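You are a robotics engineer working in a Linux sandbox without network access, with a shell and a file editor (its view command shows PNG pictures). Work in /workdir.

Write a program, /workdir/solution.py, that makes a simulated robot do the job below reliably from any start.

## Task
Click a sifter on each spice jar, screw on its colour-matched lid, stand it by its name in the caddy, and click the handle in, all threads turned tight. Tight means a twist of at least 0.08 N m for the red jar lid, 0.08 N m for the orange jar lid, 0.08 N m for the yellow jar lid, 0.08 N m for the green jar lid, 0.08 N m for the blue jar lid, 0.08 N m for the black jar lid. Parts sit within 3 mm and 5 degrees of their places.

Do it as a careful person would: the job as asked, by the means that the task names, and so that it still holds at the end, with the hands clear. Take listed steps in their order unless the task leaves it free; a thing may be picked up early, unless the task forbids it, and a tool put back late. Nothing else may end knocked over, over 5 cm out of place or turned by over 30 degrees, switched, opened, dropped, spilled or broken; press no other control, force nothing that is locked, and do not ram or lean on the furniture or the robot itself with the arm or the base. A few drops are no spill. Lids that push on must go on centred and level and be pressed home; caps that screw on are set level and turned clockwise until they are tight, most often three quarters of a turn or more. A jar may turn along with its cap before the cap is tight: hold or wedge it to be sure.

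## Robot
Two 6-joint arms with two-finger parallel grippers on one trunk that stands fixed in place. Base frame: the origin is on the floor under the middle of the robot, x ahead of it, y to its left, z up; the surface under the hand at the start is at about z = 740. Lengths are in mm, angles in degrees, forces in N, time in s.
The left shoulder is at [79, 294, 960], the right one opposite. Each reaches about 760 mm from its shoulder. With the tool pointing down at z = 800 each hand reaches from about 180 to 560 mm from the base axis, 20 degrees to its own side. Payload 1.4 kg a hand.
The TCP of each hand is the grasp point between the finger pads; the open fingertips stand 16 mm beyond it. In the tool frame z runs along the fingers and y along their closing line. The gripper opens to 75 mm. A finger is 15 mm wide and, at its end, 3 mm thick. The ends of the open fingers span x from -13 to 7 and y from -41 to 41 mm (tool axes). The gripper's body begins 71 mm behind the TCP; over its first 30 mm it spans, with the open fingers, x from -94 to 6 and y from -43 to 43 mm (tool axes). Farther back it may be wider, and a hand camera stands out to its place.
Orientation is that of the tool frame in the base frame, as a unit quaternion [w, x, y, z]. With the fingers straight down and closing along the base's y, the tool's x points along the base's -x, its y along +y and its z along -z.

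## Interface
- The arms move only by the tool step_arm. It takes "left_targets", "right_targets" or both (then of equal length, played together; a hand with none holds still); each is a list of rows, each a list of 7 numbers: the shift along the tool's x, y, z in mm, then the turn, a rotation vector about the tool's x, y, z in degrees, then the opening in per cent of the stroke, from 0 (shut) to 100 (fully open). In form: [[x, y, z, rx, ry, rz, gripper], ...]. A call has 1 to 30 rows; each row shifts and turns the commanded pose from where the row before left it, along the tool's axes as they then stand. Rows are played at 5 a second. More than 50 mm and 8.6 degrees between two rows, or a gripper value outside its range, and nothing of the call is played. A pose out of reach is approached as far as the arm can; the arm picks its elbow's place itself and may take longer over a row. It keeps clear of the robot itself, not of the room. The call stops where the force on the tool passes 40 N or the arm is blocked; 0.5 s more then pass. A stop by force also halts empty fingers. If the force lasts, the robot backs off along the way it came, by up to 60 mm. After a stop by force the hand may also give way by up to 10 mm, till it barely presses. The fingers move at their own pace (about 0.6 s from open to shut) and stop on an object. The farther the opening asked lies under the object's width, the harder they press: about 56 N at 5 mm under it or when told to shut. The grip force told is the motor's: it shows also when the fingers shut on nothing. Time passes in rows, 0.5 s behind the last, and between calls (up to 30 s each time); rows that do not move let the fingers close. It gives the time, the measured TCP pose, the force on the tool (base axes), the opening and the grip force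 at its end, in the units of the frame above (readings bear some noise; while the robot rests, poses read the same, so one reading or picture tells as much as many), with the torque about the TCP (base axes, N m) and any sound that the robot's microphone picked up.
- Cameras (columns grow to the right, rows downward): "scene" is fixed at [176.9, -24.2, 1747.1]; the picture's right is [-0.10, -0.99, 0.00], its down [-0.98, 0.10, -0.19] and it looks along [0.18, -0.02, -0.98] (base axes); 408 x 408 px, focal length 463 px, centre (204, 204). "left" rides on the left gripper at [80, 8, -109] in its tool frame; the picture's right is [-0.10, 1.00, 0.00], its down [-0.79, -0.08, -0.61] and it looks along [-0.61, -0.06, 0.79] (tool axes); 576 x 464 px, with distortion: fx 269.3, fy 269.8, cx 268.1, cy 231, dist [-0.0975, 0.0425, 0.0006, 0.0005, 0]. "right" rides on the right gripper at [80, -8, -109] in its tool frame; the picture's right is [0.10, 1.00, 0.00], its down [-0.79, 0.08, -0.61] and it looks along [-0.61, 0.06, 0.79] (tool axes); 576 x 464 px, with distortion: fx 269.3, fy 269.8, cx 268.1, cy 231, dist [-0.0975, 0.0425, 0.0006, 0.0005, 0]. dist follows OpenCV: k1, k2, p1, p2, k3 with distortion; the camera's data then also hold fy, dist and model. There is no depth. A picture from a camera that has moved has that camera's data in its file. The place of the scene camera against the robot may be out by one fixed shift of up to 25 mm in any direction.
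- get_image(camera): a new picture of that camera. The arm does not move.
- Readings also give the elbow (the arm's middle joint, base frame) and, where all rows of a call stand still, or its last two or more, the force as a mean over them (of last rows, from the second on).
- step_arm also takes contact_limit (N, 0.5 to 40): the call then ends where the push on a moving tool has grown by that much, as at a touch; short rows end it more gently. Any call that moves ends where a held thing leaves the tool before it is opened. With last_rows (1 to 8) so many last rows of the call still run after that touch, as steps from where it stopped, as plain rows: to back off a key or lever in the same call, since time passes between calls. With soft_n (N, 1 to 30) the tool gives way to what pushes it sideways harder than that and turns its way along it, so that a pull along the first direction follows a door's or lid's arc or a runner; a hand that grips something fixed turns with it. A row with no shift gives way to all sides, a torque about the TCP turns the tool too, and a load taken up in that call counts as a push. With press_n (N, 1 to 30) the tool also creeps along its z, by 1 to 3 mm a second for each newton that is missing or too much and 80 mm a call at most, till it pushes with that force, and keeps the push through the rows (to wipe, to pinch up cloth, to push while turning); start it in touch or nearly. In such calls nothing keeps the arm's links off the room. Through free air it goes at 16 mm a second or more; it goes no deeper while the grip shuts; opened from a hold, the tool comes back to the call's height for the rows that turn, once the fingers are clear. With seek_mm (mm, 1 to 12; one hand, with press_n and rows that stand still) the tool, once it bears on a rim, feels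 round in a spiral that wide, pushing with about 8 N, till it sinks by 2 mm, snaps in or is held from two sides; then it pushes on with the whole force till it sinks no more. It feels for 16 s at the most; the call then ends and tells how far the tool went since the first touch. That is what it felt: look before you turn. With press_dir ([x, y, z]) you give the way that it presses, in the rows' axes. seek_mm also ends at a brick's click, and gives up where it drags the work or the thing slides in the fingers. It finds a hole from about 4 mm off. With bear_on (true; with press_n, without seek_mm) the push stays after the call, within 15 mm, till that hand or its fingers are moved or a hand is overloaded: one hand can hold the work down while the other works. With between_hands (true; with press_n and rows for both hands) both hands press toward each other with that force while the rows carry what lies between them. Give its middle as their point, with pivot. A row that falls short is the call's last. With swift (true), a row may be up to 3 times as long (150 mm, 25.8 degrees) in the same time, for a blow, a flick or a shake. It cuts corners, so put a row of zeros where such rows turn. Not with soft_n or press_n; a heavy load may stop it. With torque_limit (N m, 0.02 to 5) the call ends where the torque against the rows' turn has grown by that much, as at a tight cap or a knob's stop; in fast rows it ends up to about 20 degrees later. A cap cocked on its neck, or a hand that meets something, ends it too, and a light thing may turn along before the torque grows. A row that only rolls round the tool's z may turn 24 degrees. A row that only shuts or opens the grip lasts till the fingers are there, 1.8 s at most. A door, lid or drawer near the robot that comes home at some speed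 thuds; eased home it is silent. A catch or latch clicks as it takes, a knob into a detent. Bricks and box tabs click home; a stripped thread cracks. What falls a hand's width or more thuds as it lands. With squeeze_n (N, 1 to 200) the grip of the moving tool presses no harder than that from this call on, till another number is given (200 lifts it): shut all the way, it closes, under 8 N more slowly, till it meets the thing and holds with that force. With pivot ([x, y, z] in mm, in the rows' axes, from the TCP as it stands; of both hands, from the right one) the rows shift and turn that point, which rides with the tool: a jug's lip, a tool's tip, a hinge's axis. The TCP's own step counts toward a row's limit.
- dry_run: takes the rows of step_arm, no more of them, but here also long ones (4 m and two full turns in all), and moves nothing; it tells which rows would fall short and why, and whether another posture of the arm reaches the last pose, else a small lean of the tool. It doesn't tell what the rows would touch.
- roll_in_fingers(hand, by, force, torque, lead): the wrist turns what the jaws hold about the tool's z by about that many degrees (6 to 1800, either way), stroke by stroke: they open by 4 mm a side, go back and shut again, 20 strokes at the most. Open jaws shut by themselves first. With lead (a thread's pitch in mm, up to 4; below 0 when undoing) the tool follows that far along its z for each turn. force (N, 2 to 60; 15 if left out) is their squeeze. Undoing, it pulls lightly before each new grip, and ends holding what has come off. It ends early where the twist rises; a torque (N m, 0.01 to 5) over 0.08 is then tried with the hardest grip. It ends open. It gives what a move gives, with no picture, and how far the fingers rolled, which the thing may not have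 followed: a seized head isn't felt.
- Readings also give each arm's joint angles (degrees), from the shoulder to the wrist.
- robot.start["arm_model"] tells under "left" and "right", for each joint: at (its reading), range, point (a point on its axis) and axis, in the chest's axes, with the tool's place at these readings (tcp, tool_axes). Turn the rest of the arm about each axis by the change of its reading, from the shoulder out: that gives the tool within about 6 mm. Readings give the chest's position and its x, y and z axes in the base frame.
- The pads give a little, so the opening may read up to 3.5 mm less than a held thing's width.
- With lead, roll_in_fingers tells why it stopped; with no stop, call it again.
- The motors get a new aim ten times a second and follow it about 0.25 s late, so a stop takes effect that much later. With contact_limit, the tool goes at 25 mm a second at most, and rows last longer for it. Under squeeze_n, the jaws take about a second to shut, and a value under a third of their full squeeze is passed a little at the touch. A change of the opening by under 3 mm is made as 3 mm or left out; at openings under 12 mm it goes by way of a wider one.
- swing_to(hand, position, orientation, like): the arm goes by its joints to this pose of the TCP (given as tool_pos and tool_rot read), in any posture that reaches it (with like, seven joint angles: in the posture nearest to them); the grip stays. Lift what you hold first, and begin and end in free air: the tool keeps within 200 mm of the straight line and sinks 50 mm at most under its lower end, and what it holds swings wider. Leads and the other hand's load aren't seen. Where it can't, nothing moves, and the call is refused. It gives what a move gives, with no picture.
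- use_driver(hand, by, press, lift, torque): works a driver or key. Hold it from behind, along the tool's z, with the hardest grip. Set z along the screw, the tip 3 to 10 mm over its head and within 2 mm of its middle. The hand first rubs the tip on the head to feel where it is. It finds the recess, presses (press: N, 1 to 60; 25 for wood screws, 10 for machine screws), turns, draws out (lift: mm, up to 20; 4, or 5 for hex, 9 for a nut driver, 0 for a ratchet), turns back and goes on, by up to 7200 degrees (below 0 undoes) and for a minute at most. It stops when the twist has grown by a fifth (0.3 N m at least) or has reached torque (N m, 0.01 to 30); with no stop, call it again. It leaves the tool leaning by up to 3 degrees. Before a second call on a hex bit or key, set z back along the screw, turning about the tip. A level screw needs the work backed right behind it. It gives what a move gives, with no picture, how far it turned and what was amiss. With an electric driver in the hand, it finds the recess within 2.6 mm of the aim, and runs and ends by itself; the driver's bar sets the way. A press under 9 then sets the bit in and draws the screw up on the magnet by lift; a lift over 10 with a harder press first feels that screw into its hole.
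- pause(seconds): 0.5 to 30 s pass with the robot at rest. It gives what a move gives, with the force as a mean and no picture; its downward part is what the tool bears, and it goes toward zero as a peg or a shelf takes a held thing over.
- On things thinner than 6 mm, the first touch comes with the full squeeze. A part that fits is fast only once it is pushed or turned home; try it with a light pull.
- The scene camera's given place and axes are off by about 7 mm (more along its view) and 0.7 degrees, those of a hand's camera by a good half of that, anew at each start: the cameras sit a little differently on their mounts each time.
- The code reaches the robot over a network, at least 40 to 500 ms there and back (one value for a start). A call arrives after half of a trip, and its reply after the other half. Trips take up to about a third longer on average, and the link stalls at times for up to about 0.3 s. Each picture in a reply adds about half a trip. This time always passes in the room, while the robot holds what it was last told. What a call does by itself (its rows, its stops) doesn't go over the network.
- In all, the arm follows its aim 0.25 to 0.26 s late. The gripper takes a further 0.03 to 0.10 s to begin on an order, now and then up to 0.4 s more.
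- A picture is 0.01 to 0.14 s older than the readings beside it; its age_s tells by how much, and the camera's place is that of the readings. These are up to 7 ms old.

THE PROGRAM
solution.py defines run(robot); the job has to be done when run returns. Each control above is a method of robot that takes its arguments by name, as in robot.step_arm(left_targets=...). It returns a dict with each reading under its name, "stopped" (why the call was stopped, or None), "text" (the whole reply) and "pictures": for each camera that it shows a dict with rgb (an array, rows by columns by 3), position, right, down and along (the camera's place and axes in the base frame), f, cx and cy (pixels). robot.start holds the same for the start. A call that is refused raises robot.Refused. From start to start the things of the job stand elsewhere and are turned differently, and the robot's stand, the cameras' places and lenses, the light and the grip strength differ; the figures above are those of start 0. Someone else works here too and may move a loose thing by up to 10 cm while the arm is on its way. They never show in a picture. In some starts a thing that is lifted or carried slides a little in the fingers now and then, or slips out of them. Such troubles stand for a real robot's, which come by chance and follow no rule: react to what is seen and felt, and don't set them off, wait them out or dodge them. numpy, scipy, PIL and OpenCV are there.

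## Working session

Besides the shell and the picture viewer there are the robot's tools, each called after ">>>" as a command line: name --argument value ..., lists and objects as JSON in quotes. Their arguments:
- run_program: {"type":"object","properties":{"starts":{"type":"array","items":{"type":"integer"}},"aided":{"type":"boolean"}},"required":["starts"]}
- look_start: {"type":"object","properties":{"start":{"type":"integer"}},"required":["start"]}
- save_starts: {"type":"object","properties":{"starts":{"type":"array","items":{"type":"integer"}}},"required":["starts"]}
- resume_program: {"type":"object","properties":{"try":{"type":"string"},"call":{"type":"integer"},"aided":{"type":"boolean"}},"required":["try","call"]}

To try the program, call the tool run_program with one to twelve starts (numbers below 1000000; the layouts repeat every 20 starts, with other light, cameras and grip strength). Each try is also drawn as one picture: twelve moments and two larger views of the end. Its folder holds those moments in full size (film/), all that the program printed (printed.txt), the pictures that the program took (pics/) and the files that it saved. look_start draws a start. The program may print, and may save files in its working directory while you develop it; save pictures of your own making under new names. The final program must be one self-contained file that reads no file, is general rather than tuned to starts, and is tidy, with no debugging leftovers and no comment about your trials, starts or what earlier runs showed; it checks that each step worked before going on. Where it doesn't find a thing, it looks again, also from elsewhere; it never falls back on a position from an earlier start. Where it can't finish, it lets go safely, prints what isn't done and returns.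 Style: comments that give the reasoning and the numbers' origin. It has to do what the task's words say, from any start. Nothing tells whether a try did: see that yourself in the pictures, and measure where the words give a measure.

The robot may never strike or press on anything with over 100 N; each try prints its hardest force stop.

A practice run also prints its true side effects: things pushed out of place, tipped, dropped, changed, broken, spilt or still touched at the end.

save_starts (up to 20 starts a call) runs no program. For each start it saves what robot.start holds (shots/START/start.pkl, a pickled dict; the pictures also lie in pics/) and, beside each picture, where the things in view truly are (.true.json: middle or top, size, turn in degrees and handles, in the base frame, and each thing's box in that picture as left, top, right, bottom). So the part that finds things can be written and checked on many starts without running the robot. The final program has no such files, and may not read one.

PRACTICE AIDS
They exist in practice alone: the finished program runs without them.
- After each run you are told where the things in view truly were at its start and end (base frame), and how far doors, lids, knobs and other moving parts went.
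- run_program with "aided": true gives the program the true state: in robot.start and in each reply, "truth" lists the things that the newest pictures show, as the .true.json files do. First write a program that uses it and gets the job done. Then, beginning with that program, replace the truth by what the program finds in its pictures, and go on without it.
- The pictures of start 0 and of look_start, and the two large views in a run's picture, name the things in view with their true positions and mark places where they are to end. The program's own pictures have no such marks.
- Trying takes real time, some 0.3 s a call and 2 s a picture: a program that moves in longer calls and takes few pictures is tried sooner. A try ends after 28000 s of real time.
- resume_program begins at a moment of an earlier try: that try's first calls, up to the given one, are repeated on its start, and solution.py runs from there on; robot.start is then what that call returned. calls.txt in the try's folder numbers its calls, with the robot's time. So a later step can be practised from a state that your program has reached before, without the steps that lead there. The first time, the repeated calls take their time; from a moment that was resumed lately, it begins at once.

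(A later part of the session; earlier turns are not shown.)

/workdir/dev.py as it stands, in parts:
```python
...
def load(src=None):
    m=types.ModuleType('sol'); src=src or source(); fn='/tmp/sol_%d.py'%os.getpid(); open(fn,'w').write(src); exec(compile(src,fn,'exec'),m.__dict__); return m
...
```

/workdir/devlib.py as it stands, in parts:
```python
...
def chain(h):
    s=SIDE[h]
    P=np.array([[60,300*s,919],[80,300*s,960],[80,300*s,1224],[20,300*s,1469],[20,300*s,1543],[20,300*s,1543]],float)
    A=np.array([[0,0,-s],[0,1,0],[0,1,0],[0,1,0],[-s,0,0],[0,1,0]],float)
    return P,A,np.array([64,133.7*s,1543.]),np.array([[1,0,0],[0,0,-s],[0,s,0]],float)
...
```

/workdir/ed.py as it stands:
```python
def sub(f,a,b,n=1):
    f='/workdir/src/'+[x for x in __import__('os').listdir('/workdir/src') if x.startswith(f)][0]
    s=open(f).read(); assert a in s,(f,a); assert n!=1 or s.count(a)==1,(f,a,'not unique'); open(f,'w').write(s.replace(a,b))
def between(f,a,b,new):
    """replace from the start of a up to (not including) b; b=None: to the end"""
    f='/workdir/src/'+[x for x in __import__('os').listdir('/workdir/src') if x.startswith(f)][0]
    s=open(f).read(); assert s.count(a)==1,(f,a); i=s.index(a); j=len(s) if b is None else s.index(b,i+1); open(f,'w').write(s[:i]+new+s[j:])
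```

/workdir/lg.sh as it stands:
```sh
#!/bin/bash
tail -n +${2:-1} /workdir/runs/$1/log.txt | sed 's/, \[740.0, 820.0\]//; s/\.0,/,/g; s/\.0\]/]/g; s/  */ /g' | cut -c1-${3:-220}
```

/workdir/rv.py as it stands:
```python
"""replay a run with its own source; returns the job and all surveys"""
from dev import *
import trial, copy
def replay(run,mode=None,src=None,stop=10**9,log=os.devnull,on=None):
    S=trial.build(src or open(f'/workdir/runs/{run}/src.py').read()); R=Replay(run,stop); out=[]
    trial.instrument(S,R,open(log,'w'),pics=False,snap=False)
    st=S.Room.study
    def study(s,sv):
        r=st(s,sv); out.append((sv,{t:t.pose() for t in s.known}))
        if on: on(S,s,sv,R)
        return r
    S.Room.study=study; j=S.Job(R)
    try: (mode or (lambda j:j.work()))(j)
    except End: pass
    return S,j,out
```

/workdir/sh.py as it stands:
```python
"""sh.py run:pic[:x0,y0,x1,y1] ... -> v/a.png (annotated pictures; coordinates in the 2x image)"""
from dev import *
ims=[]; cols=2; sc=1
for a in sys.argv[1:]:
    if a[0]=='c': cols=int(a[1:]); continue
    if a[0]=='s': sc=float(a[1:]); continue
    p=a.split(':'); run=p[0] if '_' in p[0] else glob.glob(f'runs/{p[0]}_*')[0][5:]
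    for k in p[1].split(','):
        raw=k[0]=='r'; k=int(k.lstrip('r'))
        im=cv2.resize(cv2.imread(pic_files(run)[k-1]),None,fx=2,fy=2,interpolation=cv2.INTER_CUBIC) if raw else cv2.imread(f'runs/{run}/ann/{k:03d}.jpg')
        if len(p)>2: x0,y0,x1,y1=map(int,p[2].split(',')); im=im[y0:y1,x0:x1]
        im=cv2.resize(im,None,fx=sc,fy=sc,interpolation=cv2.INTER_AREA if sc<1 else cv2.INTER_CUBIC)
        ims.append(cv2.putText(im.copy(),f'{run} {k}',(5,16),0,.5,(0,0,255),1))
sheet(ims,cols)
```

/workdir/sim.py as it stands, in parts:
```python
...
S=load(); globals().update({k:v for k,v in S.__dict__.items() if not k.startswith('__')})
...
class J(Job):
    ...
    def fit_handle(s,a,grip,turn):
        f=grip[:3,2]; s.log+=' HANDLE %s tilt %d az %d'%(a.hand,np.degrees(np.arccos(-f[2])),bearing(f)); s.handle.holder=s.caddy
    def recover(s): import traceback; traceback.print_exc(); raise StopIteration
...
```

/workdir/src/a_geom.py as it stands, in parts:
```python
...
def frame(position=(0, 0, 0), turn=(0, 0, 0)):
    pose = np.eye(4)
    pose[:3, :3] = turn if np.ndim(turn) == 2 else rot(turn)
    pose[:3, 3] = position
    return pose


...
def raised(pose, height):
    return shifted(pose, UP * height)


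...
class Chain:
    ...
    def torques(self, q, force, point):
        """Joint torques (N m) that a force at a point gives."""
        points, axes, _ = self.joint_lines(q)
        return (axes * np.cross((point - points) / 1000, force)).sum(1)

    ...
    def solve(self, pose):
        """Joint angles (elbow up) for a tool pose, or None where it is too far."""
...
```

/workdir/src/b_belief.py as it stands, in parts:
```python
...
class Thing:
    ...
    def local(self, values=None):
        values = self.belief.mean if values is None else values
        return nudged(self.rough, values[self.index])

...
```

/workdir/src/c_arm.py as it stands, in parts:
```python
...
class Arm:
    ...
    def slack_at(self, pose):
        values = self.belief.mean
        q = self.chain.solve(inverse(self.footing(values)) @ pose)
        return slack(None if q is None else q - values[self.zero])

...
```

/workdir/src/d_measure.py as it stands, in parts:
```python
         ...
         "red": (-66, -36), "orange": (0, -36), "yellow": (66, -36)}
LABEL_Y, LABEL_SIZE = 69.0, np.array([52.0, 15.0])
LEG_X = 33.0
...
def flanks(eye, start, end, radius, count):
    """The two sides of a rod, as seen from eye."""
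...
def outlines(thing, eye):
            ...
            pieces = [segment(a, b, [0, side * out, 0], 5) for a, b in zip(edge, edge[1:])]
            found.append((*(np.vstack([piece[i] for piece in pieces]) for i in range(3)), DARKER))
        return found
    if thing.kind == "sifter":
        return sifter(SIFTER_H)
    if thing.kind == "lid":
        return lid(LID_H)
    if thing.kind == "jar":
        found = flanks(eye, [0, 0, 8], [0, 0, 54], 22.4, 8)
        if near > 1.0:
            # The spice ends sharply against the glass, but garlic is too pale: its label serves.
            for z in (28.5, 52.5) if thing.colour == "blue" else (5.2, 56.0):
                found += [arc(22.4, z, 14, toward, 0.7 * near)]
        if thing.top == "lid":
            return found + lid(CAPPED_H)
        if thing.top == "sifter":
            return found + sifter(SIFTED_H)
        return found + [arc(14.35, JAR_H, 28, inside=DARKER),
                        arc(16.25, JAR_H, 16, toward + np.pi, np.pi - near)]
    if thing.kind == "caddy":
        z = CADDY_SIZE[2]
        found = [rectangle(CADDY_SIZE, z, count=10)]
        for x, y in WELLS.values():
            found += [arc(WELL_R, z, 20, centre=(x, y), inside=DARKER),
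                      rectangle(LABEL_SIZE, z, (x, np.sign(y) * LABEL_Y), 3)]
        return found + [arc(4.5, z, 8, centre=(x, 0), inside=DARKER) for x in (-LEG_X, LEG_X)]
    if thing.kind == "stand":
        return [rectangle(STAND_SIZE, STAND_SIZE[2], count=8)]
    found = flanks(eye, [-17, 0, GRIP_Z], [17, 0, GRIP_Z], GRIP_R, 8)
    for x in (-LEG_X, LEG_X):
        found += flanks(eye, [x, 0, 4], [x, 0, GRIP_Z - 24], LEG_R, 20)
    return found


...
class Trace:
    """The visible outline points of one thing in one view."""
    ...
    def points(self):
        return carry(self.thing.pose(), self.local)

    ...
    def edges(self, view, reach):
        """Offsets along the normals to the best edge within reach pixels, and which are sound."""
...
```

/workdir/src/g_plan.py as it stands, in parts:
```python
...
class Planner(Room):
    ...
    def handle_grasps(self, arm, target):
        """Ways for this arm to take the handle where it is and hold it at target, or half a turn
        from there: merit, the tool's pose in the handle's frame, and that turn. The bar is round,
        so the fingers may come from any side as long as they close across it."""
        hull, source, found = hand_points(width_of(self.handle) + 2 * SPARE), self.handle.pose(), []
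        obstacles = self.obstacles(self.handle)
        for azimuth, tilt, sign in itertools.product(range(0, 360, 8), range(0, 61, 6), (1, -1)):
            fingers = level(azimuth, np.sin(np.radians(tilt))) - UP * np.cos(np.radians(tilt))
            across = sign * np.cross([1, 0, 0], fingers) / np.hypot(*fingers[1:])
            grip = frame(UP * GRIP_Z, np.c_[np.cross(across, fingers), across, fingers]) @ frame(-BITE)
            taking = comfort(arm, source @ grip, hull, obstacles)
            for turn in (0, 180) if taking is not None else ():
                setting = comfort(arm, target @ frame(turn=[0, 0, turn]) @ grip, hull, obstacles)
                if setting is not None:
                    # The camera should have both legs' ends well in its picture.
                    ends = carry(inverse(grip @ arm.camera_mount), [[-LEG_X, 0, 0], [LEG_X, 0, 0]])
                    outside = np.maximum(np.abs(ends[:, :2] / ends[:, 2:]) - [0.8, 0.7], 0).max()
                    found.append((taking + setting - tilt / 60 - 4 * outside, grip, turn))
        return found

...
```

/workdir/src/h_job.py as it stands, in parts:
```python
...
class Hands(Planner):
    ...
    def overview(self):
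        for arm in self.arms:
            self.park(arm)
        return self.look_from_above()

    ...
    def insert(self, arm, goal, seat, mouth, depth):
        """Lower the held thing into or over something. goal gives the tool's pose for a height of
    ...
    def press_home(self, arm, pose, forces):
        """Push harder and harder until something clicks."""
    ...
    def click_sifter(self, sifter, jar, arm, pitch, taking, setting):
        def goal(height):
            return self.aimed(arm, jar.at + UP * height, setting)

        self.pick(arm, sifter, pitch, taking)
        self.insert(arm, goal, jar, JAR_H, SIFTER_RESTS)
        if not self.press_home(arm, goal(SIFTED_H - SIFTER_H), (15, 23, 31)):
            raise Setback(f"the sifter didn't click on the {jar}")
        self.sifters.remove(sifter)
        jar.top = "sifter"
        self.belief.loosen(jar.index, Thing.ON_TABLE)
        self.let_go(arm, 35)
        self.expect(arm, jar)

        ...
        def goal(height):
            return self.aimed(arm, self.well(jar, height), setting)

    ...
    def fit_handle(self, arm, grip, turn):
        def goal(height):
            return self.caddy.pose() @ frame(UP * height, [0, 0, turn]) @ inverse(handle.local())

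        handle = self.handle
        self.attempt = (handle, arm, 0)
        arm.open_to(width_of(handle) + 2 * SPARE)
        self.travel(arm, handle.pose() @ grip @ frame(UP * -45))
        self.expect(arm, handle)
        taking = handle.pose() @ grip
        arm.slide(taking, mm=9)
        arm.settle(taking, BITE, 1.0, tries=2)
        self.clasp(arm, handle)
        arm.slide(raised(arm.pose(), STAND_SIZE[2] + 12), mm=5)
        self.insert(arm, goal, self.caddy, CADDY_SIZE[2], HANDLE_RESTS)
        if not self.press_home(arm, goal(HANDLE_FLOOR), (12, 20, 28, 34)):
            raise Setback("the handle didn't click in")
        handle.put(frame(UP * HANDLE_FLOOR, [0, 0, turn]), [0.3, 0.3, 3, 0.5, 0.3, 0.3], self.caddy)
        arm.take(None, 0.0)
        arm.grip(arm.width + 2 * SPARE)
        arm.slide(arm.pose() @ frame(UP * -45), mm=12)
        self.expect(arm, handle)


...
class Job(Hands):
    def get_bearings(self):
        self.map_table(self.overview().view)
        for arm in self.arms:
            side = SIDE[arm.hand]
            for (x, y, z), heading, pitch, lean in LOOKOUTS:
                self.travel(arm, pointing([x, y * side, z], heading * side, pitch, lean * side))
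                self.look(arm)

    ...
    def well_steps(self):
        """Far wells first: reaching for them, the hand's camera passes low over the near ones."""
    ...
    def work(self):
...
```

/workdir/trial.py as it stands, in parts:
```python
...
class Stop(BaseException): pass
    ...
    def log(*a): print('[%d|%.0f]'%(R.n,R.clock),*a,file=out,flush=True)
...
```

View /workdir/v/a.png

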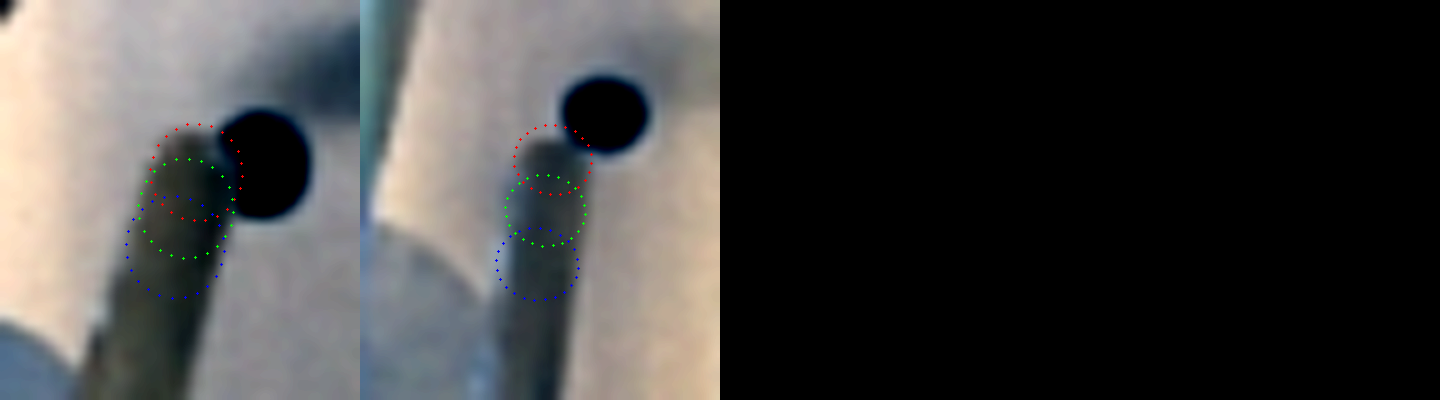

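```bash
cd /workdir && cat > res.py <<'EOF'
"""mean edge offsets (mm, outward) per outline part: res.py kind run..."""
from rv import *
import collections
acc=collections.defaultdict(list); kinds=sys.argv[1].split(',')
def on(S,j,sv,R):
    v=sv.view
    if not v.dist.any(): return
    for t in sv.things:
        if t.kind not in kinds or sv.support.get(t,0)<.4 or t.rough is None: continue
        tr=S.Trace(v,t,sv.things)
        if len(tr)<12: continue
        o,ok=tr.edges(v,2.5); d=np.linalg.norm(tr.points()-v.eye,axis=1)
        for p,l,oo,k,dd in zip(tr.part,tr.local,o,ok,d):
            if dd>300: continue
            if t.kind=='caddy':
                key=('outer' if p==0 else 'hole' if p>12 else 'well' if p%2 else 'label')
                if key in('outer','label'): ay=abs(l[1]); key+=' y=%.1f'%ay if min(abs(ay-c) for c in (S.CADDY_SIZE[1]/2,S.LABEL_Y-S.LABEL_SIZE[1]/2,S.LABEL_Y+S.LABEL_SIZE[1]/2))<.01 else ' x'
            else: key='%s %s r%.1f z%s'%(t.top,'held' if isinstance(t.holder,S.Arm) else '',np.hypot(*l[:2]) if t.kind!='handle' else 0,round(l[2],1) if np.ptp(tr.local[tr.part==p,2])<.01 else 'flank')
            acc[t.kind,key].append(oo if k else np.nan)
for run in sys.argv[2:]: replay(run,on=on)
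for k in sorted(acc):
    a=np.array(acc[k]); print(k,len(a),'sound %.2f'%np.isfinite(a).mean(),'px quartiles',np.nanpercentile(a,[25,50,75]))
EOF
python3 res.py caddy,jar,lid,sifter,stand 015_start0 2>&1 | grep -v stand | head -50
```

```text
the black jar has been moved
the green jar isn't to be seen in its place
the yellow jar isn't to be seen in its place
the yellow jar isn't to be seen in its place
('caddy', 'hole') 27 sound 1.00 px quartiles [-0.07  0.01  0.09]
('caddy', 'label x') 134 sound 1.00 px quartiles [-0.27  0.04  0.26]
('caddy', 'label y=61.5') 61 sound 1.00 px quartiles [-0.7  -0.22  0.42]
('caddy', 'label y=76.5') 71 sound 1.00 px quartiles [-0.01  0.14  0.35]
('caddy', 'outer x') 125 sound 1.00 px quartiles [-0.26 -0.12 -0.03]
('caddy', 'outer y=80.0') 83 sound 0.96 px quartiles [-0.29 -0.09  0.06]
('caddy', 'well') 391 sound 1.00 px quartiles [-0.05  0.05  0.18]
('jar', 'None  r14.3 z80.0') 615 sound 1.00 px quartiles [-0.05  0.06  0.26]
('jar', 'None  r14.4 z80.0') 104 sound 1.00 px quartiles [-0.04  0.06  0.21]
('jar', 'None  r16.2 z80.0') 378 sound 0.98 px quartiles [-2.01 -1.31  0.07]
('jar', 'None  r16.3 z80.0') 3 sound 1.00 px quartiles [-2.33 -2.2  -2.1 ]
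('jar', 'None  r22.4 z28.5') 84 sound 1.00 px quartiles [-0.24 -0.09  0.02]
('jar', 'None  r22.4 z5.2') 395 sound 1.00 px quartiles [-0.16 -0.02  0.14]
('jar', 'None  r22.4 z52.5') 98 sound 1.00 px quartiles [-0.02  0.08  0.22]
('jar', 'None  r22.4 z56.0') 505 sound 1.00 px quartiles [-0.17 -0.05  0.06]
('jar', 'None  r22.4 zflank') 568 sound 0.99 px quartiles [-1.24 -0.53  0.07]
('jar', 'None held r14.3 z80.0') 24 sound 1.00 px quartiles [-0.03  0.14  0.33]
('jar', 'None held r14.4 z80.0') 4 sound 1.00 px quartiles [0.08 0.12 0.16]
('jar', 'None held r16.2 z80.0') 14 sound 1.00 px quartiles [-1.47 -1.37 -1.08]
('jar', 'None held r22.4 z5.2') 14 sound 1.00 px quartiles [-0.17 -0.08 -0.02]
('jar', 'None held r22.4 z56.0') 11 sound 1.00 px quartiles [-0.05  0.01  0.07]
('jar', 'None held r22.4 zflank') 10 sound 1.00 px quartiles [-0.98 -0.46  0.02]
('jar', 'sifter  r1.7 z81.3') 168 sound 1.00 px quartiles [-0.01  0.25  0.57]
('jar', 'sifter  r18.8 z81.3') 668 sound 0.97 px quartiles [-0.3  -0.03  0.24]
('jar', 'sifter  r22.4 z28.5') 108 sound 1.00 px quartiles [-0.32 -0.15 -0.01]
('jar', 'sifter  r22.4 z5.2') 251 sound 1.00 px quartiles [-0.37 -0.17 -0.01]
('jar', 'sifter  r22.4 z52.5') 105 sound 1.00 px quartiles [-0.09 -0.    0.1 ]
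('jar', 'sifter  r22.4 z56.0') 233 sound 1.00 px quartiles [-0.42 -0.28 -0.1 ]
('jar', 'sifter  r22.4 zflank') 382 sound 0.99 px quartiles [-1.14 -0.37  0.17]
('lid', 'None  r22.6 z0.0') 586 sound 0.98 px quartiles [-0.26 -0.08  0.08]
('lid', 'None  r22.6 z21.8') 983 sound 1.00 px quartiles [-0.23  0.    0.21]
('lid', 'None  r22.8 z17.8') 1 sound 1.00 px quartiles [0.17 0.17 0.17]
('lid', 'None  r22.8 zflank') 275 sound 1.00 px quartiles [-0.42 -0.05  0.28]
('lid', 'None held r22.6 z0.0') 70 sound 1.00 px quartiles [-0.19 -0.02  0.06]
('lid', 'None held r22.6 z21.8') 78 sound 1.00 px quartiles [-0.13 -0.03  0.04]
('sifter', 'None  r1.7 z9.0') 172 sound 1.00 px quartiles [-0.1   0.03  0.3 ]
('sifter', 'None  r18.8 z9.0') 734 sound 1.00 px quartiles [-0.18 -0.02  0.14]
('sifter', 'None held r1.7 z9.0') 96 sound 1.00 px quartiles [-0.11  0.16  0.45]
('sifter', 'None held r18.8 z9.0') 228 sound 0.88 px quartiles [-0.24 -0.01  0.13]
```

```bash
cd /workdir && python3 res.py caddy 015_start6 2>&1 | head; python3 sh.py c1 s1.6 015_start6:15:300,0,850,480; python3 - <<'EOF'
import glob,json
print({tuple(t['size']) for f in glob.glob('/workdir/shots/*/pics/*scene.true.json') for t in (lambda d: d if isinstance(d,list) else d['things'])(json.load(open(f))) if 'size' in t})
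EOF
```

```text
('caddy', 'hole') 3 sound 1.00 px quartiles [-0.29 -0.26 -0.15]
('caddy', 'label x') 43 sound 1.00 px quartiles [-0.3  -0.11  0.15]
('caddy', 'label y=61.5') 24 sound 1.00 px quartiles [-0.61 -0.42 -0.14]
('caddy', 'label y=76.5') 26 sound 1.00 px quartiles [0.4  0.5  0.67]
('caddy', 'outer x') 32 sound 1.00 px quartiles [-0.24 -0.09 -0.05]
('caddy', 'outer y=80.0') 24 sound 0.92 px quartiles [-0.53 -0.34 -0.1 ]
('caddy', 'well') 149 sound 1.00 px quartiles [0.02 0.12 0.27]
{(46.0, 46.0, 22.0), (38.0, 38.0, 9.0), (204.0, 160.0, 30.0), (45.0, 45.0, 80.0)}
```

View /workdir/v/a.png

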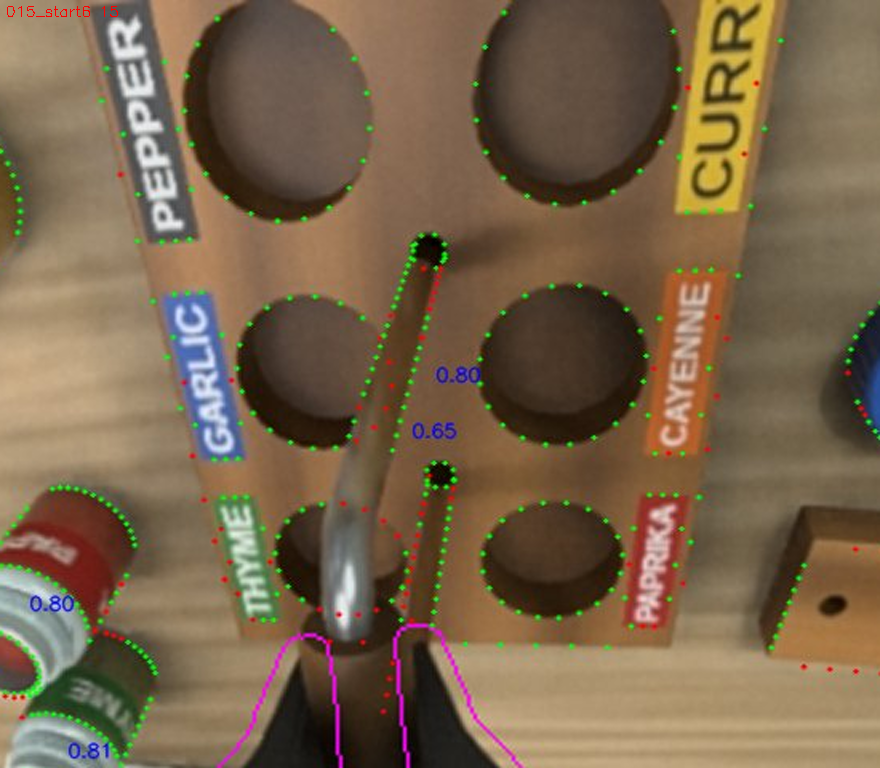

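```bash
cd /workdir && cat > /tmp/p.py <<'EOF'
from ed import *
sub('d','LABEL_Y, LABEL_SIZE = 69.0','LABEL_Y, LABEL_SIZE = 69.3')
sub('d','found = flanks(eye, [0, 0, 8], [0, 0, 54], 22.4, 8)','found = flanks(eye, [0, 0, 29], [0, 0, 52], 22.4, 7)      # along the label')
sub('d','''        return found + [arc(14.35, JAR_H, 28, inside=DARKER),
                        arc(16.25, JAR_H, 16, toward + np.pi, np.pi - near)]''','''        return found + [arc(14.35, JAR_H, 32, inside=DARKER)]''')
sub('d','''[x, 0, GRIP_Z - 24], LEG_R, 20)
''','''[x, 0, GRIP_Z - 24], LEG_R, 20)
        found += [arc(LEG_R, 2.5, 4, np.arctan2(-eye[1], x - eye[0]), 0.6, (x, 0))]     # its rounded end
''')
sub('g','''                    found.append((taking + setting - tilt / 60 - 4 * outside, grip, turn))''','''                    # The soft wrist should bear little of the push, and reach over the jars.
                    pose = target @ frame(turn=[0, 0, turn]) @ grip
                    lever = np.abs(arm.chain.torques(arm.chain.solve(pose), UP, target[:3, 3])[3:]).max()
                    if arm.slack_at(raised(pose, CAPPED_H + 15)) >= SLACK:
                        found.append((taking + setting - tilt / 100 - 4 * outside - 20 * lever, grip, turn))''')
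sub('h','''        if not self.press_home(arm, goal(SIFTED_H - SIFTER_H), (15, 23, 31)):''','''        if not self.press_home(arm, goal(SIFTED_H - SIFTER_H), (21, 26, 31)):''')
sub('h','(12, 20, 28, 34)','(8, 12, 16, 20, 24, 28, 32)')
EOF
python3 /tmp/p.py
cat > solution.py <<'EOF'
import sys; sys.path.insert(0,'/workdir')
import trial
def mode(S,R,start):
    j=S.Job(R)
    if start in (6,13):
        j.get_bearings()
        target=j.caddy.pose()@S.frame(S.UP*S.HANDLE_FLOOR)
        o=[(m,a,g,t) for a in j.arms for m,g,t in j.handle_grasps(a,target)]
        try: j.fit_handle(*max(o,key=lambda o:o[0])[1:])
        except S.Setback as e: S.log(e); j.recover()
        j.overview()
    elif start in (3,):
        j.get_bearings(); j.tight=set(j.jars)
        for i in range(7):
            step=next(j.well_steps(),None)
            if step is None: break
            try: step()
            except S.Setback as e: S.log(e); j.recover()
        j.overview()
    else:
        n=[0]; rec=S.Job.recover
        def r(s):
            n[0]+=1
            if n[0]>4: raise trial.Stop
            rec(s)
        S.Job.recover=r; j.work()
def run(robot): trial.run(robot,mode)
EOF
OMP_NUM_THREADS=1 python3 sim.py 6 13 | grep -o 'HANDLE.*'
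```

```text
HANDLE left tilt 24 az -55
HANDLE left tilt 42 az -80
```

>>> run_program --starts '[8,6,13,3]' --aided true

```text
start 8: the program ran to its end; ended at 1119 s after 527 calls; force stops 0; side effects: none; picture: runs/016_start8/film.png
truly, at the start (base frame, mm): spice caddy middle [531.0, -105.0, 755.0], turned -25.0 degrees; paprika jar middle [581.0, -350.0, 780.0], turned -115.0 degrees; cayenne jar middle [429.0, -380.0, 780.0], turned -22.0 degrees; curry jar middle [462.0, -271.0, 780.0], turned -36.0 degrees; thyme jar middle [646.0, -268.0, 780.0], turned -126.0 degrees; garlic jar middle [501.0, -370.0, 780.0], turned -101.0 degrees; pepper jar middle [452.0, -460.0, 780.0], turned -40.0 degrees; sifter middle [313.0, -258.0, 745.0], turned -95.0 degrees; red jar lid middle [438.0, 122.0, 751.0], turned -87.0 degrees; sifter middle [282.0, -150.0, 745.0], turned -85.0 degrees; orange jar lid middle [521.0, 117.0, 751.0], turned -93.0 degrees; sifter middle [254.0, -39.0, 745.0], turned -51.0 degrees; yellow jar lid middle [286.0, 33.0, 751.0], turned -87.0 degrees; sifter middle [367.0, -181.0, 745.0], turned -103.0 degrees; green jar lid middle [428.0, 55.0, 751.0], turned -81.0 degrees; sifter middle [345.0, -116.0, 745.0], turned 60.0 degrees
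truly, at the end (base frame, mm): spice caddy middle [531.0, -105.0, 755.0], turned -25.0 degrees; paprika jar middle [332.0, -351.0, 780.0], turned -146.0 degrees; cayenne jar middle [429.0, -380.0, 780.0], turned -22.0 degrees; curry jar middle [460.0, -270.0, 780.0], turned -52.0 degrees; thyme jar middle [343.0, -445.0, 780.0], turned -168.0 degrees; garlic jar middle [501.0, -372.0, 780.0], turned -123.0 degrees; pepper jar middle [450.0, -460.0, 780.0], turned -57.0 degrees; red jar lid middle [332.0, -351.0, 813.0], turned 165.0 degrees; orange jar lid middle [268.0, -175.0, 751.0], turned -59.0 degrees; yellow jar lid middle [460.0, -270.0, 813.0], turned -144.0 degrees; sifter middle [429.0, -380.0, 817.0], turned -137.0 degrees; green jar lid middle [343.0, -445.0, 813.0], turned -54.0 degrees; blue jar lid middle [501.0, -372.0, 813.0], turned -100.0 degrees; black jar lid middle [450.0, -460.0, 813.0], turned -133.0 degrees; caddy handle middle [605.0, 82.0, 816.0], turned -107.0 degrees; handle rest middle [608.0, 82.0, 751.0], turned -107.0 degrees
the orange lid isn't to be seen in its place
the orange lid isn't to be seen in its place
the orange lid isn't to be seen in its place
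the orange lid isn't to be seen in its place
the orange lid isn't to be seen in its place

start 6: the program ran to its end; ended at 111 s after 50 calls; force stops 0; side effects: none; picture: runs/016_start6/film.png
truly, at the start (base frame, mm): spice caddy middle [455.0, -5.0, 755.0], turned 175.0 degrees; paprika jar middle [512.0, -158.0, 780.0], turned -76.0 degrees; cayenne jar middle [391.0, -356.0, 780.0], turned -150.0 degrees; curry jar middle [388.0, -146.0, 780.0], turned -51.0 degrees; thyme jar middle [581.0, -175.0, 780.0], turned -171.0 degrees; garlic jar middle [362.0, -248.0, 780.0], turned -100.0 degrees; pepper jar middle [476.0, -251.0, 780.0], turned -106.0 degrees; sifter middle [201.0, -101.0, 745.0], turned -106.0 degrees; red jar lid middle [373.0, 223.0, 751.0], turned -86.0 degrees; sifter middle [202.0, -31.0, 745.0], turned -102.0 degrees; orange jar lid middle [464.0, 231.0, 751.0], turned -91.0 degrees; sifter middle [284.0, 19.0, 745.0], turned -88.0 degrees; yellow jar lid middle [260.0, 159.0, 751.0], turned -77.0 degrees; sifter middle [296.0, -171.0, 745.0], turned 152.0 degrees; green jar lid middle [387.0, 143.0, 751.0], turned 90.0 degrees; sifter middle [292.0, -50.0, 745.0], turned 94.0 degrees
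truly, at the end (base frame, mm): spice caddy middle [455.0, -5.0, 755.0], turned 175.0 degrees; paprika jar middle [512.0, -158.0, 780.0], turned -76.0 degrees; cayenne jar middle [391.0, -356.0, 780.0], turned -150.0 degrees; curry jar middle [388.0, -146.0, 780.0], turned -51.0 degrees; thyme jar middle [581.0, -175.0, 780.0], turned -171.0 degrees; garlic jar middle [362.0, -248.0, 780.0], turned -100.0 degrees; pepper jar middle [476.0, -251.0, 780.0], turned -106.0 degrees; sifter middle [201.0, -101.0, 745.0], turned -106.0 degrees; red jar lid middle [373.0, 223.0, 751.0], turned -86.0 degrees; sifter middle [202.0, -31.0, 745.0], turned -102.0 degrees; orange jar lid middle [464.0, 231.0, 751.0], turned -91.0 degrees; sifter middle [284.0, 19.0, 745.0], turned -88.0 degrees; yellow jar lid middle [260.0, 159.0, 751.0], turned -77.0 degrees; sifter middle [296.0, -171.0, 745.0], turned 152.0 degrees; green jar lid middle [387.0, 143.0, 751.0], turned 90.0 degrees; sifter middle [292.0, -50.0, 745.0], turned 94.0 degrees

start 13: the program ran to its end; ended at 111 s after 52 calls; force stops 0; side effects: none; picture: runs/016_start13/film.png
truly, at the start (base frame, mm): spice caddy middle [570.0, 3.0, 755.0], turned -97.0 degrees; paprika jar middle [675.0, -233.0, 780.0], turned -104.0 degrees; cayenne jar middle [410.0, -289.0, 780.0], turned 143.0 degrees; curry jar middle [492.0, -160.0, 780.0], turned -26.0 degrees; thyme jar middle [681.0, -157.0, 780.0], turned 128.0 degrees; garlic jar middle [507.0, -285.0, 780.0], turned -118.0 degrees; pepper jar middle [579.0, -270.0, 780.0], turned 82.0 degrees; sifter middle [320.0, -104.0, 745.0], turned -101.0 degrees; red jar lid middle [444.0, 245.0, 751.0], turned -51.0 degrees; sifter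 middle [325.0, -37.0, 745.0], turned -105.0 degrees; orange jar lid middle [545.0, 220.0, 751.0], turned -88.0 degrees; sifter middle [324.0, 39.0, 745.0], turned -66.0 degrees; yellow jar lid middle [348.0, 138.0, 751.0], turned -139.0 degrees; sifter middle [395.0, -107.0, 745.0], turned 20.0 degrees; green jar lid middle [462.0, 165.0, 751.0], turned -101.0 degrees; sifter middle [416.0, -20.0, 745.0], turned -66.0 degrees
truly, at the end (base frame, mm): spice caddy middle [570.0, 3.0, 755.0], turned -97.0 degrees; paprika jar middle [675.0, -233.0, 780.0], turned -104.0 degrees; cayenne jar middle [410.0, -289.0, 780.0], turned 143.0 degrees; curry jar middle [492.0, -160.0, 780.0], turned -26.0 degrees; thyme jar middle [681.0, -157.0, 780.0], turned 128.0 degrees; garlic jar middle [507.0, -285.0, 780.0], turned -118.0 degrees; pepper jar middle [579.0, -270.0, 780.0], turned 82.0 degrees; sifter middle [320.0, -104.0, 745.0], turned -101.0 degrees; red jar lid middle [444.0, 245.0, 751.0], turned -51.0 degrees; sifter middle [325.0, -37.0, 745.0], turned -105.0 degrees; orange jar lid middle [545.0, 220.0, 751.0], turned -88.0 degrees; sifter middle [324.0, 39.0, 745.0], turned -66.0 degrees; yellow jar lid middle [348.0, 138.0, 751.0], turned -139.0 degrees; sifter middle [395.0, -107.0, 745.0], turned 20.0 degrees; green jar lid middle [462.0, 165.0, 751.0], turned -101.0 degrees; sifter middle [416.0, -20.0, 745.0], turned -66.0 degrees

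start 3: the program ran to its end; ended at 251 s after 141 calls; force stops 0; side effects: none; picture: runs/016_start3/film.png
truly, at the start (base frame, mm): spice caddy middle [492.0, -59.0, 755.0], turned -91.0 degrees; paprika jar middle [531.0, -300.0, 780.0], turned -115.0 degrees; cayenne jar middle [364.0, -317.0, 780.0], turned 148.0 degrees; curry jar middle [434.0, -221.0, 780.0], turned -63.0 degrees; thyme jar middle [617.0, -234.0, 780.0], turned 27.0 degrees; garlic jar middle [534.0, -212.0, 780.0], turned -71.0 degrees; pepper jar middle [442.0, -332.0, 780.0], turned -60.0 degrees; sifter middle [210.0, -189.0, 745.0], turned -83.0 degrees; red jar lid middle [381.0, 197.0, 751.0], turned 96.0 degrees; sifter middle [233.0, -101.0, 745.0], turned -90.0 degrees; orange jar lid middle [470.0, 169.0, 751.0], turned -95.0 degrees; sifter middle [192.0, 29.0, 745.0], turned -96.0 degrees; yellow jar lid middle [248.0, 93.0, 751.0], turned -162.0 degrees; sifter middle [349.0, -181.0, 745.0], turned -21.0 degrees; green jar lid middle [366.0, 44.0, 751.0], turned -91.0 degrees; sifter middle [309.0, -96.0, 745.0], turned 61.0 degrees
truly, at the end (base frame, mm): spice caddy middle [492.0, -59.0, 755.0], turned -91.0 degrees; paprika jar middle [455.0, 7.0, 788.0], turned -97.0 degrees; cayenne jar middle [455.0, -60.0, 788.0], turned -137.0 degrees; curry jar middle [455.0, -126.0, 788.0], turned -21.0 degrees; thyme jar middle [527.0, 6.0, 788.0], turned 55.0 degrees; garlic jar middle [527.0, -60.0, 788.0], turned -13.0 degrees; pepper jar middle [526.0, -126.0, 788.0], turned -144.0 degrees; sifter middle [210.0, -189.0, 745.0], turned -83.0 degrees; red jar lid middle [381.0, 197.0, 751.0], turned 96.0 degrees; sifter middle [233.0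, -101.0, 745.0], turned -90.0 degrees; orange jar lid middle [470.0, 169.0, 751.0], turned -95.0 degrees; sifter middle [192.0, 29.0, 745.0], turned -96.0 degrees; yellow jar lid middle [248.0, 93.0, 751.0], turned -162.0 degrees; sifter middle [349.0, -181.0, 745.0], turned -21.0 degrees; green jar lid middle [366.0, 44.0, 751.0], turned -91.0 degrees; sifter middle [309.0, -96.0, 745.0], turned 61.0 degrees
```

```bash
cd /workdir; ./lg.sh 016_start6 13 170; echo; ./lg.sh 016_start13 13 170; echo; ./lg.sh 016_start3 13 150 | grep -v 'pick\|clasp\|insert'
```

```text
[24|59] fit_handle L [ -2.6 1.8 142.9] 180
[27|69] pic 12 left n=6 sup=0.85 dhand [-0. -0.9 -0.3] cpu 0.2
[30|75] settled [-1.4 -0.6 0.6] rot [ 0.2 -0. -0. ]
[32|77] clasped w=16.9 local [ 24.8 33.5 135.9]
[33|80] insert L caddy 30.0 18.0
[35|85] pic 13 left n=9 sup=0.93 dhand [-0.8 0.3 -0.5] held 0.78 d[ 0.6 0.9 -0.2 -0.4 -0.2 0. ] cpu 0.4
[37|88] pic 14 left n=9 sup=0.93 dhand [-0.1 0.2 -0.2] held 0.76 d[ 0.2 0.2 -0.1 -0.1 -0.1 0. ] cpu 0.4
[39|91] settled [-0.1 -0.5 0.8] rot [ 0.3 -0.5 -0.5]
[41|95] bear F=4 miss [-0.4 -0.5 -4.3] z=13.7 hd=-3 ft [ 1.1 -1. 0.6] tq=0.020 w=16.9 
[41|95] press_home L [446.5 -0.6 892.2] (8,12,16,20,24,28,32)
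[42|97] bear F=8 miss [-1.2 0.8 -1.2] z=8.8 hd=-3 ft [ 2.2 -1.4 9.6] tq=0.010 w=16.9 
[43|99] bear F=12 miss [-0.7 -0.4 -2.2] z=7.8 hd=-3 ft [ 1. -0.9 13. ] tq=-0.050 w=16.9 
[44|100] bear F=16 miss [-1. -0.1 -3.3] z=6.7 hd=-3 ft [ 2. -2.4 15. ] tq=0.010 w=16.9 snap
[45|102] bear F=0 miss [ 0.9 0.6 -1.5] z=8.5 hd=-3 ft [ 3.4 -1.8 1.9] tq=0.070 w=16.9 
[48|105] pic 15 left n=9 sup=0.93 dhand [-0.3 -0.2 -1.2] cpu 0.4
[48|105] overview
[50|110] pic 16 scene n=21 sup=0.95 cpu 0.5
[50|110] END

[24|56] fit_handle L [ 0.1 5.3 141.5] 180
[27|68] pic 12 left n=3 sup=0.74 dhand [-0.3 0.9 0.3] cpu 0.2
[30|74] settled [-0.1 -0.6 -0.9] rot [ 0.1 -0.3 0.1]
[32|76] clasped w=16.9 local [-12.4 -90.6 107.9]
[33|79] insert L caddy 30.0 18.0
[35|82] pic 13 left n=2 sup=0.81 dhand [-0.9 -0.8 -2.7] held 0.73 d[-0.8 0.1 -1.3 -0.2 0.1 0. ] cpu 0.3
[37|84] pic 14 left n=2 sup=0.84 dhand [0.1 0.2 0. ] held 0.77 d[ 0. 0.3 -0.3 -0.2 -0.1 -0. ] cpu 0.3
[42|92] settled [-1.4 0.2 -0.7] rot [ 0.5 0.6 -0.6]
[44|96] bear F=4 miss [-1.1 -1.8 -2.9] z=14.7 hd=-93 ft [ 2.4 -1.2 1.9] tq=0.010 w=16.9 
[44|96] press_home L [565.3 -0.8 890. ] (8,12,16,20,24,28,32)
[45|97] bear F=8 miss [-1.3 -3.1 -1.4] z=8.6 hd=-93 ft [ 1.9 -2.1 9. ] tq=0.010 w=16.9 
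[46|99] bear F=12 miss [-1.6 -3.3 -2.1] z=7.9 hd=-93 ft [ 1.7 -0.8 11.4] tq=-0.020 w=16.9 
[47|101] the left arm stopped short: stopped in row 5 (left hand): the arm was blocked; the commanded pose is now the measured one
[47|101] recover
[50|104] overview
[52|111] pic 15 scene n=21 sup=0.94 MISSED handle cpu 0.7
[52|111] END

[24|56] stand_in_well green jar R 30 6.0 32.7
[26|60] pic 12 right n=1 sup=0.95 dhand [-0.6 0.4 -1.7] cpu 0.1
[28|65] settled [0.1 0.2 0.9] rot [ 0.5 -0.4 -0.6]
[32|71] pic 13 right n=3 sup=0.92 dhand [-0.9 0.3 -1.5] held 0.90 d[-0.9 -0.2 -0.6 0.4 -0.1 -0.2] cpu 0.2
[34|73] pic 14 right n=3 sup=0.94 dhand [-0.1 0.2 0.6] held 0.92 d[-0.1 -0.1 0. 0.1 -0.1 -0. ] cpu 0.2
[36|76] settled [-0.2 0.5 0.6] rot [-0.1 -0.2 0.5]
[38|81] bear F=4 miss [-1.6 0.2 -0.3] z=9.7 hd=33 ft [1.9 1.2 5.8] tq=0.030 w=44.3 
[41|84] pic 15 right n=4 sup=0.90 dhand [ 0.3 -0.6 -0.8] cpu 0.2
[41|84] stand_in_well blue jar R 20 9.8 66.7
[43|87] pic 16 right n=4 sup=0.87 dhand [ 0.1 -0.3 0.2] cpu 0.2
[46|93] settled [ 0. -0.5 -0.1] rot [-0. -0.2 -0.6]
[50|99] pic 17 right n=5 sup=0.98 dhand [ 0.1 -0.1 0. ] held 0.85 d[ 0. 0. -0. 0. 0.4 -0. ] cpu 0.3
[52|101] pic 18 right n=5 sup=0.96 dhand [-0.1 0.3 0.2] held 0.82 d[-0. 0. 0.1 -0. 0.1 0. ] cpu 0.3
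[57|109] settled [-2.5 -0.1 -3.2] rot [-0.4 0.1 0.3]
[59|114] bear F=4 miss [-0.6 0.6 -1.3] z=8.8 hd=67 ft [3.5 1.5 5. ] tq=0.050 w=43.9 
[62|116] pic 19 right n=6 sup=0.96 dhand [ 0.2 -0.2 -0.7] cpu 0.3
[62|116] stand_in_well black jar R 0 4.3 -80.1
[64|120] pic 20 right n=7 sup=0.95 dhand [ 0. -0.1 -0.4] cpu 0.2
[65|123] settled [-0.8 0.4 -0.3] rot [-0.2 -0.1 0.1]
[69|132] pic 21 right n=4 sup=0.96 dhand [-1.2 0.1 0.3] held 0.88 d[ 0.2 0.3 -0.9 -0.2 -0.7 0. ] cpu 0.2
[71|134] pic 22 right n=4 sup=0.98 dhand [-0. 0.2 0.2] held 0.93 d[ 0.1 -0.1 -0.7 0. -0.3 0. ] cpu 0.2
[76|141] settled [ 0. 0. -0.4] rot [-0.4 -0.4 -0.1]
[78|146] bear F=4 miss [-1.2 0.8 0.7] z=9.9 hd=-80 ft [5.2 0.7 6.2] tq=-0.010 w=44.3 
[81|149] pic 23 right n=4 sup=0.98 dhand [ 0.2 -0.4 -0.7] cpu 0.2
[81|149] stand_in_well red jar R 10 -0.8 17.3
[83|154] pic 24 right n=2 sup=0.93 dhand [ 0.1 -0.4 0.1] cpu 0.1
[85|159] settled [0.3 0.1 1.8] rot [ 0.3 -0.1 -0.2]
[89|167] pic 25 right n=8 sup=0.93 dhand [-0.2 0.1 -0.1] held 0.87 d[-0.1 -0.2 -0.8 0.2 -0.3 -0. ] cpu 0.3
[91|170] pic 26 right n=7 sup=0.94 dhand [-0.1 0.5 0.5] held 0.85 d[ 0.1 -0. -0.1 -0. -0. 0. ] cpu 0.3
[96|176] settled [-0.4 0.7 0.1] rot [ 0.1 -0.1 0. ]
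[98|181] bear F=4 miss [-1.6 -0.7 -0. ] z=10.0 hd=17 ft [-1.5 -0.6 3.3] tq=0.060 w=44.3 
[101|184] pic 27 right n=6 sup=0.94 dhand [ 0. -0.1 -0.4] cpu 0.3
[101|184] stand_in_well orange jar R 40 -24.1 50.9
[103|189] pic 28 right n=3 sup=0.93 dhand [-0.3 0.3 -0.1] cpu 0.2
[104|192] settled [-0.6 0.3 -1.6] rot [-0.1 0.5 0. ]
[108|200] pic 29 right n=8 sup=0.95 dhand [ 0.2 -0.4 0. ] held 0.75 d[-0.3 0.2 0.8 -0.1 -0.4 0.1] cpu 0.4
[110|202] pic 30 right n=8 sup=0.96 dhand [-0. 0.3 0. ] held 0.75 d[-0.3 -0. 0.3 0. -0.3 -0. ] cpu 0.3
[114|207] settled [ 0.1 -0. -0.1] rot [ 0.1 -0.5 0.1]
[116|212] bear F=4 miss [-0.3 -0.3 -0.9] z=9.2 hd=51 ft [ 0.9 -0.2 5.4] tq=-0.010 w=43.9 
[119|215] pic 31 right n=8 sup=0.98 dhand [-0.1 -0.7 -0.5] cpu 0.3
[119|215] stand_in_well yellow jar R 40 11.1 53.3
[121|218] pic 32 right n=5 sup=0.84 dhand [-0.4 0. -0.4] cpu 0.3
[123|223] settled [-0.3 0.6 -0.1] rot [-0.1 -0.2 -0.2]
[127|228] pic 33 right n=6 sup=0.97 dhand [ 0.3 -0.6 0.1] held 0.80 d[-0.5 0.2 0.5 -0. -0.3 0. ] cpu 0.3
[129|230] pic 34 right n=6 sup=0.96 dhand [-0. -0. 0.1] held 0.77 d[-0.2 0. 0.2 -0. -0.1 0. ] cpu 0.3
[134|237] settled [-0.3 0.4 -0.4] rot [-0.4 -0.3 0.2]
[136|242] bear F=4 miss [-0.7 0.5 -1.4] z=8.6 hd=54 ft [1. 0.1 5.5] tq=0.010 w=44.3 
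[139|245] pic 35 right n=8 sup=0.97 dhand [ 0.4 -0.6 -0.4] cpu 0.3
[139|245] overview
[141|251] pic 36 scene n=20 sup=0.96 cpu 0.4
[141|251] END
```

```bash
cd /workdir && ./lg.sh 016_start8 13 140 | awk '/put_lid_on/{n++} n==1 || n==2' | sed 's/bear //; s/ w=4.*//' | head -90
```

```text
[190|372] put_lid_on yellow lid yellow jar R 56.2 (-95.4,104.6)
[190|372] pick R yellow lid 0 56.2
[192|378] pic 43 right n=2 sup=0.99 dhand [-0. -0. 0.] cpu 0.1
[194|383] settled [0.8 0.2 0.6] rot [-0.1 0.2 0.1]
[196|386] clasped
[196|386] insert R yellow jar 81.3 67.0
[198|390] pic 44 right n=5 sup=0.91 dhand [-0.4 0.6 0. ] held 1.00 d[-0.7 0. -0.5 0. 0.2 0. ] cpu 0.2
[200|393] pic 45 right n=5 sup=0.94 dhand [ 0. -0.1 0.3] held 0.97 d[ 0. -0.1 -0. 0. 0.5 0. ] cpu 0.2
[205|401] settled [ 0.8 0.1 -1.3] rot [-0.4 -0.2 0.4]
[207|406] F=4 miss [ 2.1 -0.2 13.5] z=80.6 hd=105 ft [ 0.4 1.4 11.1] tq=-0.010
[209|408] pic 46 right n=5 sup=0.92 dhand [-0.3 0.2 -0.3] held 1.00 d[ 0. -0. 0. 0. -0. -0.] cpu 0.2
[214|416] settled [ 0.7 0.6 -0.1] rot [-0.3 0. -0.6]
[216|421] F=4 miss [-0.1 0.9 0.1] z=67.1 hd=105 ft [1. 0.5 5. ] tq=0.010
[216|421] turn_lid R yellow lid yellow jar (-95.4,104.6)
[217|424] F=8 miss [-0.3 0.3 -0.2] z=66.4 hd=60 ft [-2.5 0.2 8.7] tq=0.010
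[218|427] F=8 miss [-0.7 0.6 0.4] z=66.3 hd=16 ft [-2. -0.4 9. ] tq=0.000
[219|430] F=30 miss [ 0.2 -0.3 2.1] z=68.0 hd=-30 ft [ 0.4 -0.6 30.5] tq=0.050
[220|432] F=30 miss [-0.1 -0.2 -1.4] z=66.1 hd=-75 ft [ 0.1 -0.2 29.3] tq=0.060
[221|435] F=30 miss [-1.1 -0.2 -2.4] z=63.5 hd=-95 ft [ 0. 0.4 28.6] tq=0.010
[222|436] F=0 miss [1.4 0.8 1.1] z=64.7 hd=-95 ft [ 2.2 -0.4 0.4] tq=-0.010
[227|450] settled [-1.3 1.7 -0.8] rot [0.1 0.3 0.4]
[229|453] clasped
[230|456] F=30 miss [-0.8 0. -2.8] z=61.4 hd=60 ft [-2.4 -0.9 29.5] tq=0.060
[231|459] F=30 miss [-1. 0.4 -0.2] z=60.6 hd=15 ft [-1.7 -0.5 30.2] tq=0.060
[232|462] F=30 miss [-2.2 0.3 -0.1] z=60.3 hd=-10 ft [-1.3 -0.5 31.1] tq=0.030
[233|464] F=30 miss [-1. 0.6 2.6] z=62.7 hd=-35 ft [ 0.7 -0.1 30.9] tq=0.000
[234|466] F=30 miss [-0.7 0.7 -0.9] z=61.5 hd=-60 ft [-0.8 -0.4 30. ] tq=0.020
[235|468] F=30 miss [-1.5 0.8 -2.3] z=58.9 hd=-85 ft [ 0.7 -0. 29.1] tq=0.010
[236|470] F=30 miss [-1.4 1.2 -0.6] z=58.3 hd=-95 ft [ 0.4 0.4 29.6] tq=-0.010
[237|472] F=0 miss [1.3 0.6 0.8] z=59.1 hd=-95 ft [-0.3 0.1 1. ] tq=0.050
[242|486] settled [-0.5 1.8 -1.9] rot [ 0.2 -0.3 0.4]
[244|489] clasped
[245|491] F=30 miss [-1.4 1.1 -1.4] z=57.4 hd=80 ft [-2.3 -1.7 31.1] tq=0.040
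[246|494] F=30 miss [-1.6 0.4 0. ] z=57.2 hd=56 ft [-2.3 -0.3 31.6] tq=0.110
[247|496] F=30 miss [-2.2 0.2 0.5] z=57.5 hd=42 ft [-1.5 -0.8 31.1] tq=0.280
[248|497] F=0 miss [0.3 0.9 0.6] z=58.1 hd=41 ft [ 4.8 -0.3 0. ] tq=0.010
[251|501] pic 47 right n=4 sup=0.97 dhand [-0.2 -0.2 -0. ] cpu 0.2
[251|501] --- next (plan 0.4s)
[251|501] put_lid_on black lid black jar R 21.5 (-121.9,78.1)
[251|501] pick R black lid 0 21.5
[253|506] pic 48 right n=2 sup=0.98 dhand [-0.4 -0.4 -0.4] cpu 0.1
[255|511] settled [-0.8 0.6 -0.1] rot [ 0.3 -0.1 0.1]
[257|513] clasped
[257|513] insert R black jar 81.3 67.0
[260|522] pic 49 right n=4 sup=0.95 dhand [-0.1 0.2 -0.1] held 0.97 d[-1. 0.1 0.2 -0. -0.5 0. ] cpu 0.2
[262|524] pic 50 right n=4 sup=0.96 dhand [-0.1 0.3 0.5] held 0.97 d[-0.3 0.1 0.2 -0. -0.1 -0. ] cpu 0.2
[267|533] settled [ 0.1 0.4 -0.5] rot [-0.3 -0.2 -0.1]
[269|538] F=4 miss [ 0.9 0.5 -0.7] z=66.6 hd=78 ft [ 0.5 -0.4 3.2] tq=0.010
[269|538] turn_lid R black lid black jar (-121.9,78.1)
[270|540] F=8 miss [1. 0.7 0. ] z=65.8 hd=34 ft [-3.1 0.5 8.5] tq=0.060
[271|543] F=8 miss [ 0.6 -0.1 0.1] z=65.3 hd=-11 ft [-2.8 0.4 8.2] tq=0.030
[272|546] F=30 miss [ 0.1 -1.7 2.5] z=67.3 hd=-56 ft [ 0.4 -1.2 30.3] tq=0.000
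[273|549] F=30 miss [-0.7 -1. -1.4] z=65.4 hd=-101 ft [-0.1 -1. 29.4] tq=-0.040
[274|551] F=30 miss [-1.4 -0.2 -2. ] z=63.1 hd=-122 ft [ 1.1 -1.3 29.3] tq=-0.020
[275|553] F=0 miss [1.2 0.1 0.3] z=63.4 hd=-122 ft [-1.4 0.6 2.1] tq=-0.030
[279|566] settled [-0.2 0.8 -1.2] rot [ 0. -0.2 -0.2]
[281|569] clasped
[282|572] F=30 miss [-0.2 0.4 -1.6] z=61.4 hd=34 ft [-3. 0.4 31.2] tq=0.020
[283|574] F=30 miss [ 0.4 -1.1 0.7] z=61.6 hd=-11 ft [-1.8 -0. 30.9] tq=0.050
[284|576] F=30 miss [ 1.5 -0.9 0.2] z=61.6 hd=-26 ft [-1.7 -0.4 31.3] tq=0.060
[285|578] F=30 miss [ 0.7 -1.3 1.9] z=63.4 hd=-41 ft [ 0.4 -1. 31.2] tq=0.040
[286|581] F=30 miss [ 0.7 -1.8 0.5] z=63.6 hd=-66 ft [-0.2 -0.5 30.2] tq=0.020
[287|583] F=30 miss [ 0.4 -1.7 -0.8] z=62.5 hd=-91 ft [-0.2 -0.9 29.4] tq=0.010
[288|585] F=30 miss [-0.6 -1.1 -2.3] z=59.9 hd=-116 ft [-0.5 -0.9 29.3] tq=0.030
[289|587] F=30 miss [-1.1 -0.8 -1.5] z=58.4 hd=-121 ft [ 0. 0. 29.5] tq=0.000
[290|589] F=0 miss [1.7 0.9 1.3] z=59.7 hd=-121 ft [ 2.6 -1.2 2.5] tq=0.000
[295|603] settled [ 0.8 0.9 -1.6] rot [-0. -0.3 -0.1]
[297|606] clasped
[298|608] F=30 miss [ 0.6 1.8 -1.5] z=57.8 hd=53 ft [-3.9 -0.1 30.9] tq=0.080
[299|610] F=30 miss [-0.2 0.4 0. ] z=57.7 hd=39 ft [-2.5 0.1 31.6] tq=0.080
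[300|612] F=30 miss [-0.4 0.4 -0.1] z=57.4 hd=25 ft [-1.6 -0.8 32.2] tq=0.120
[301|614] F=30 miss [-0.8 -0.2 1.2] z=58.4 hd=11 ft [-2.6 -0.1 31.4] tq=0.200
[302|616] F=0 miss [-0.2 1.1 0.3] z=58.7 hd=10 ft [-0.2 0.2 0.5] tq=0.050
[305|619] pic 51 right n=6 sup=0.88 dhand [-0.2 -0.2 -0.1] cpu 0.2
[305|619] --- next (plan 0.3s)
```

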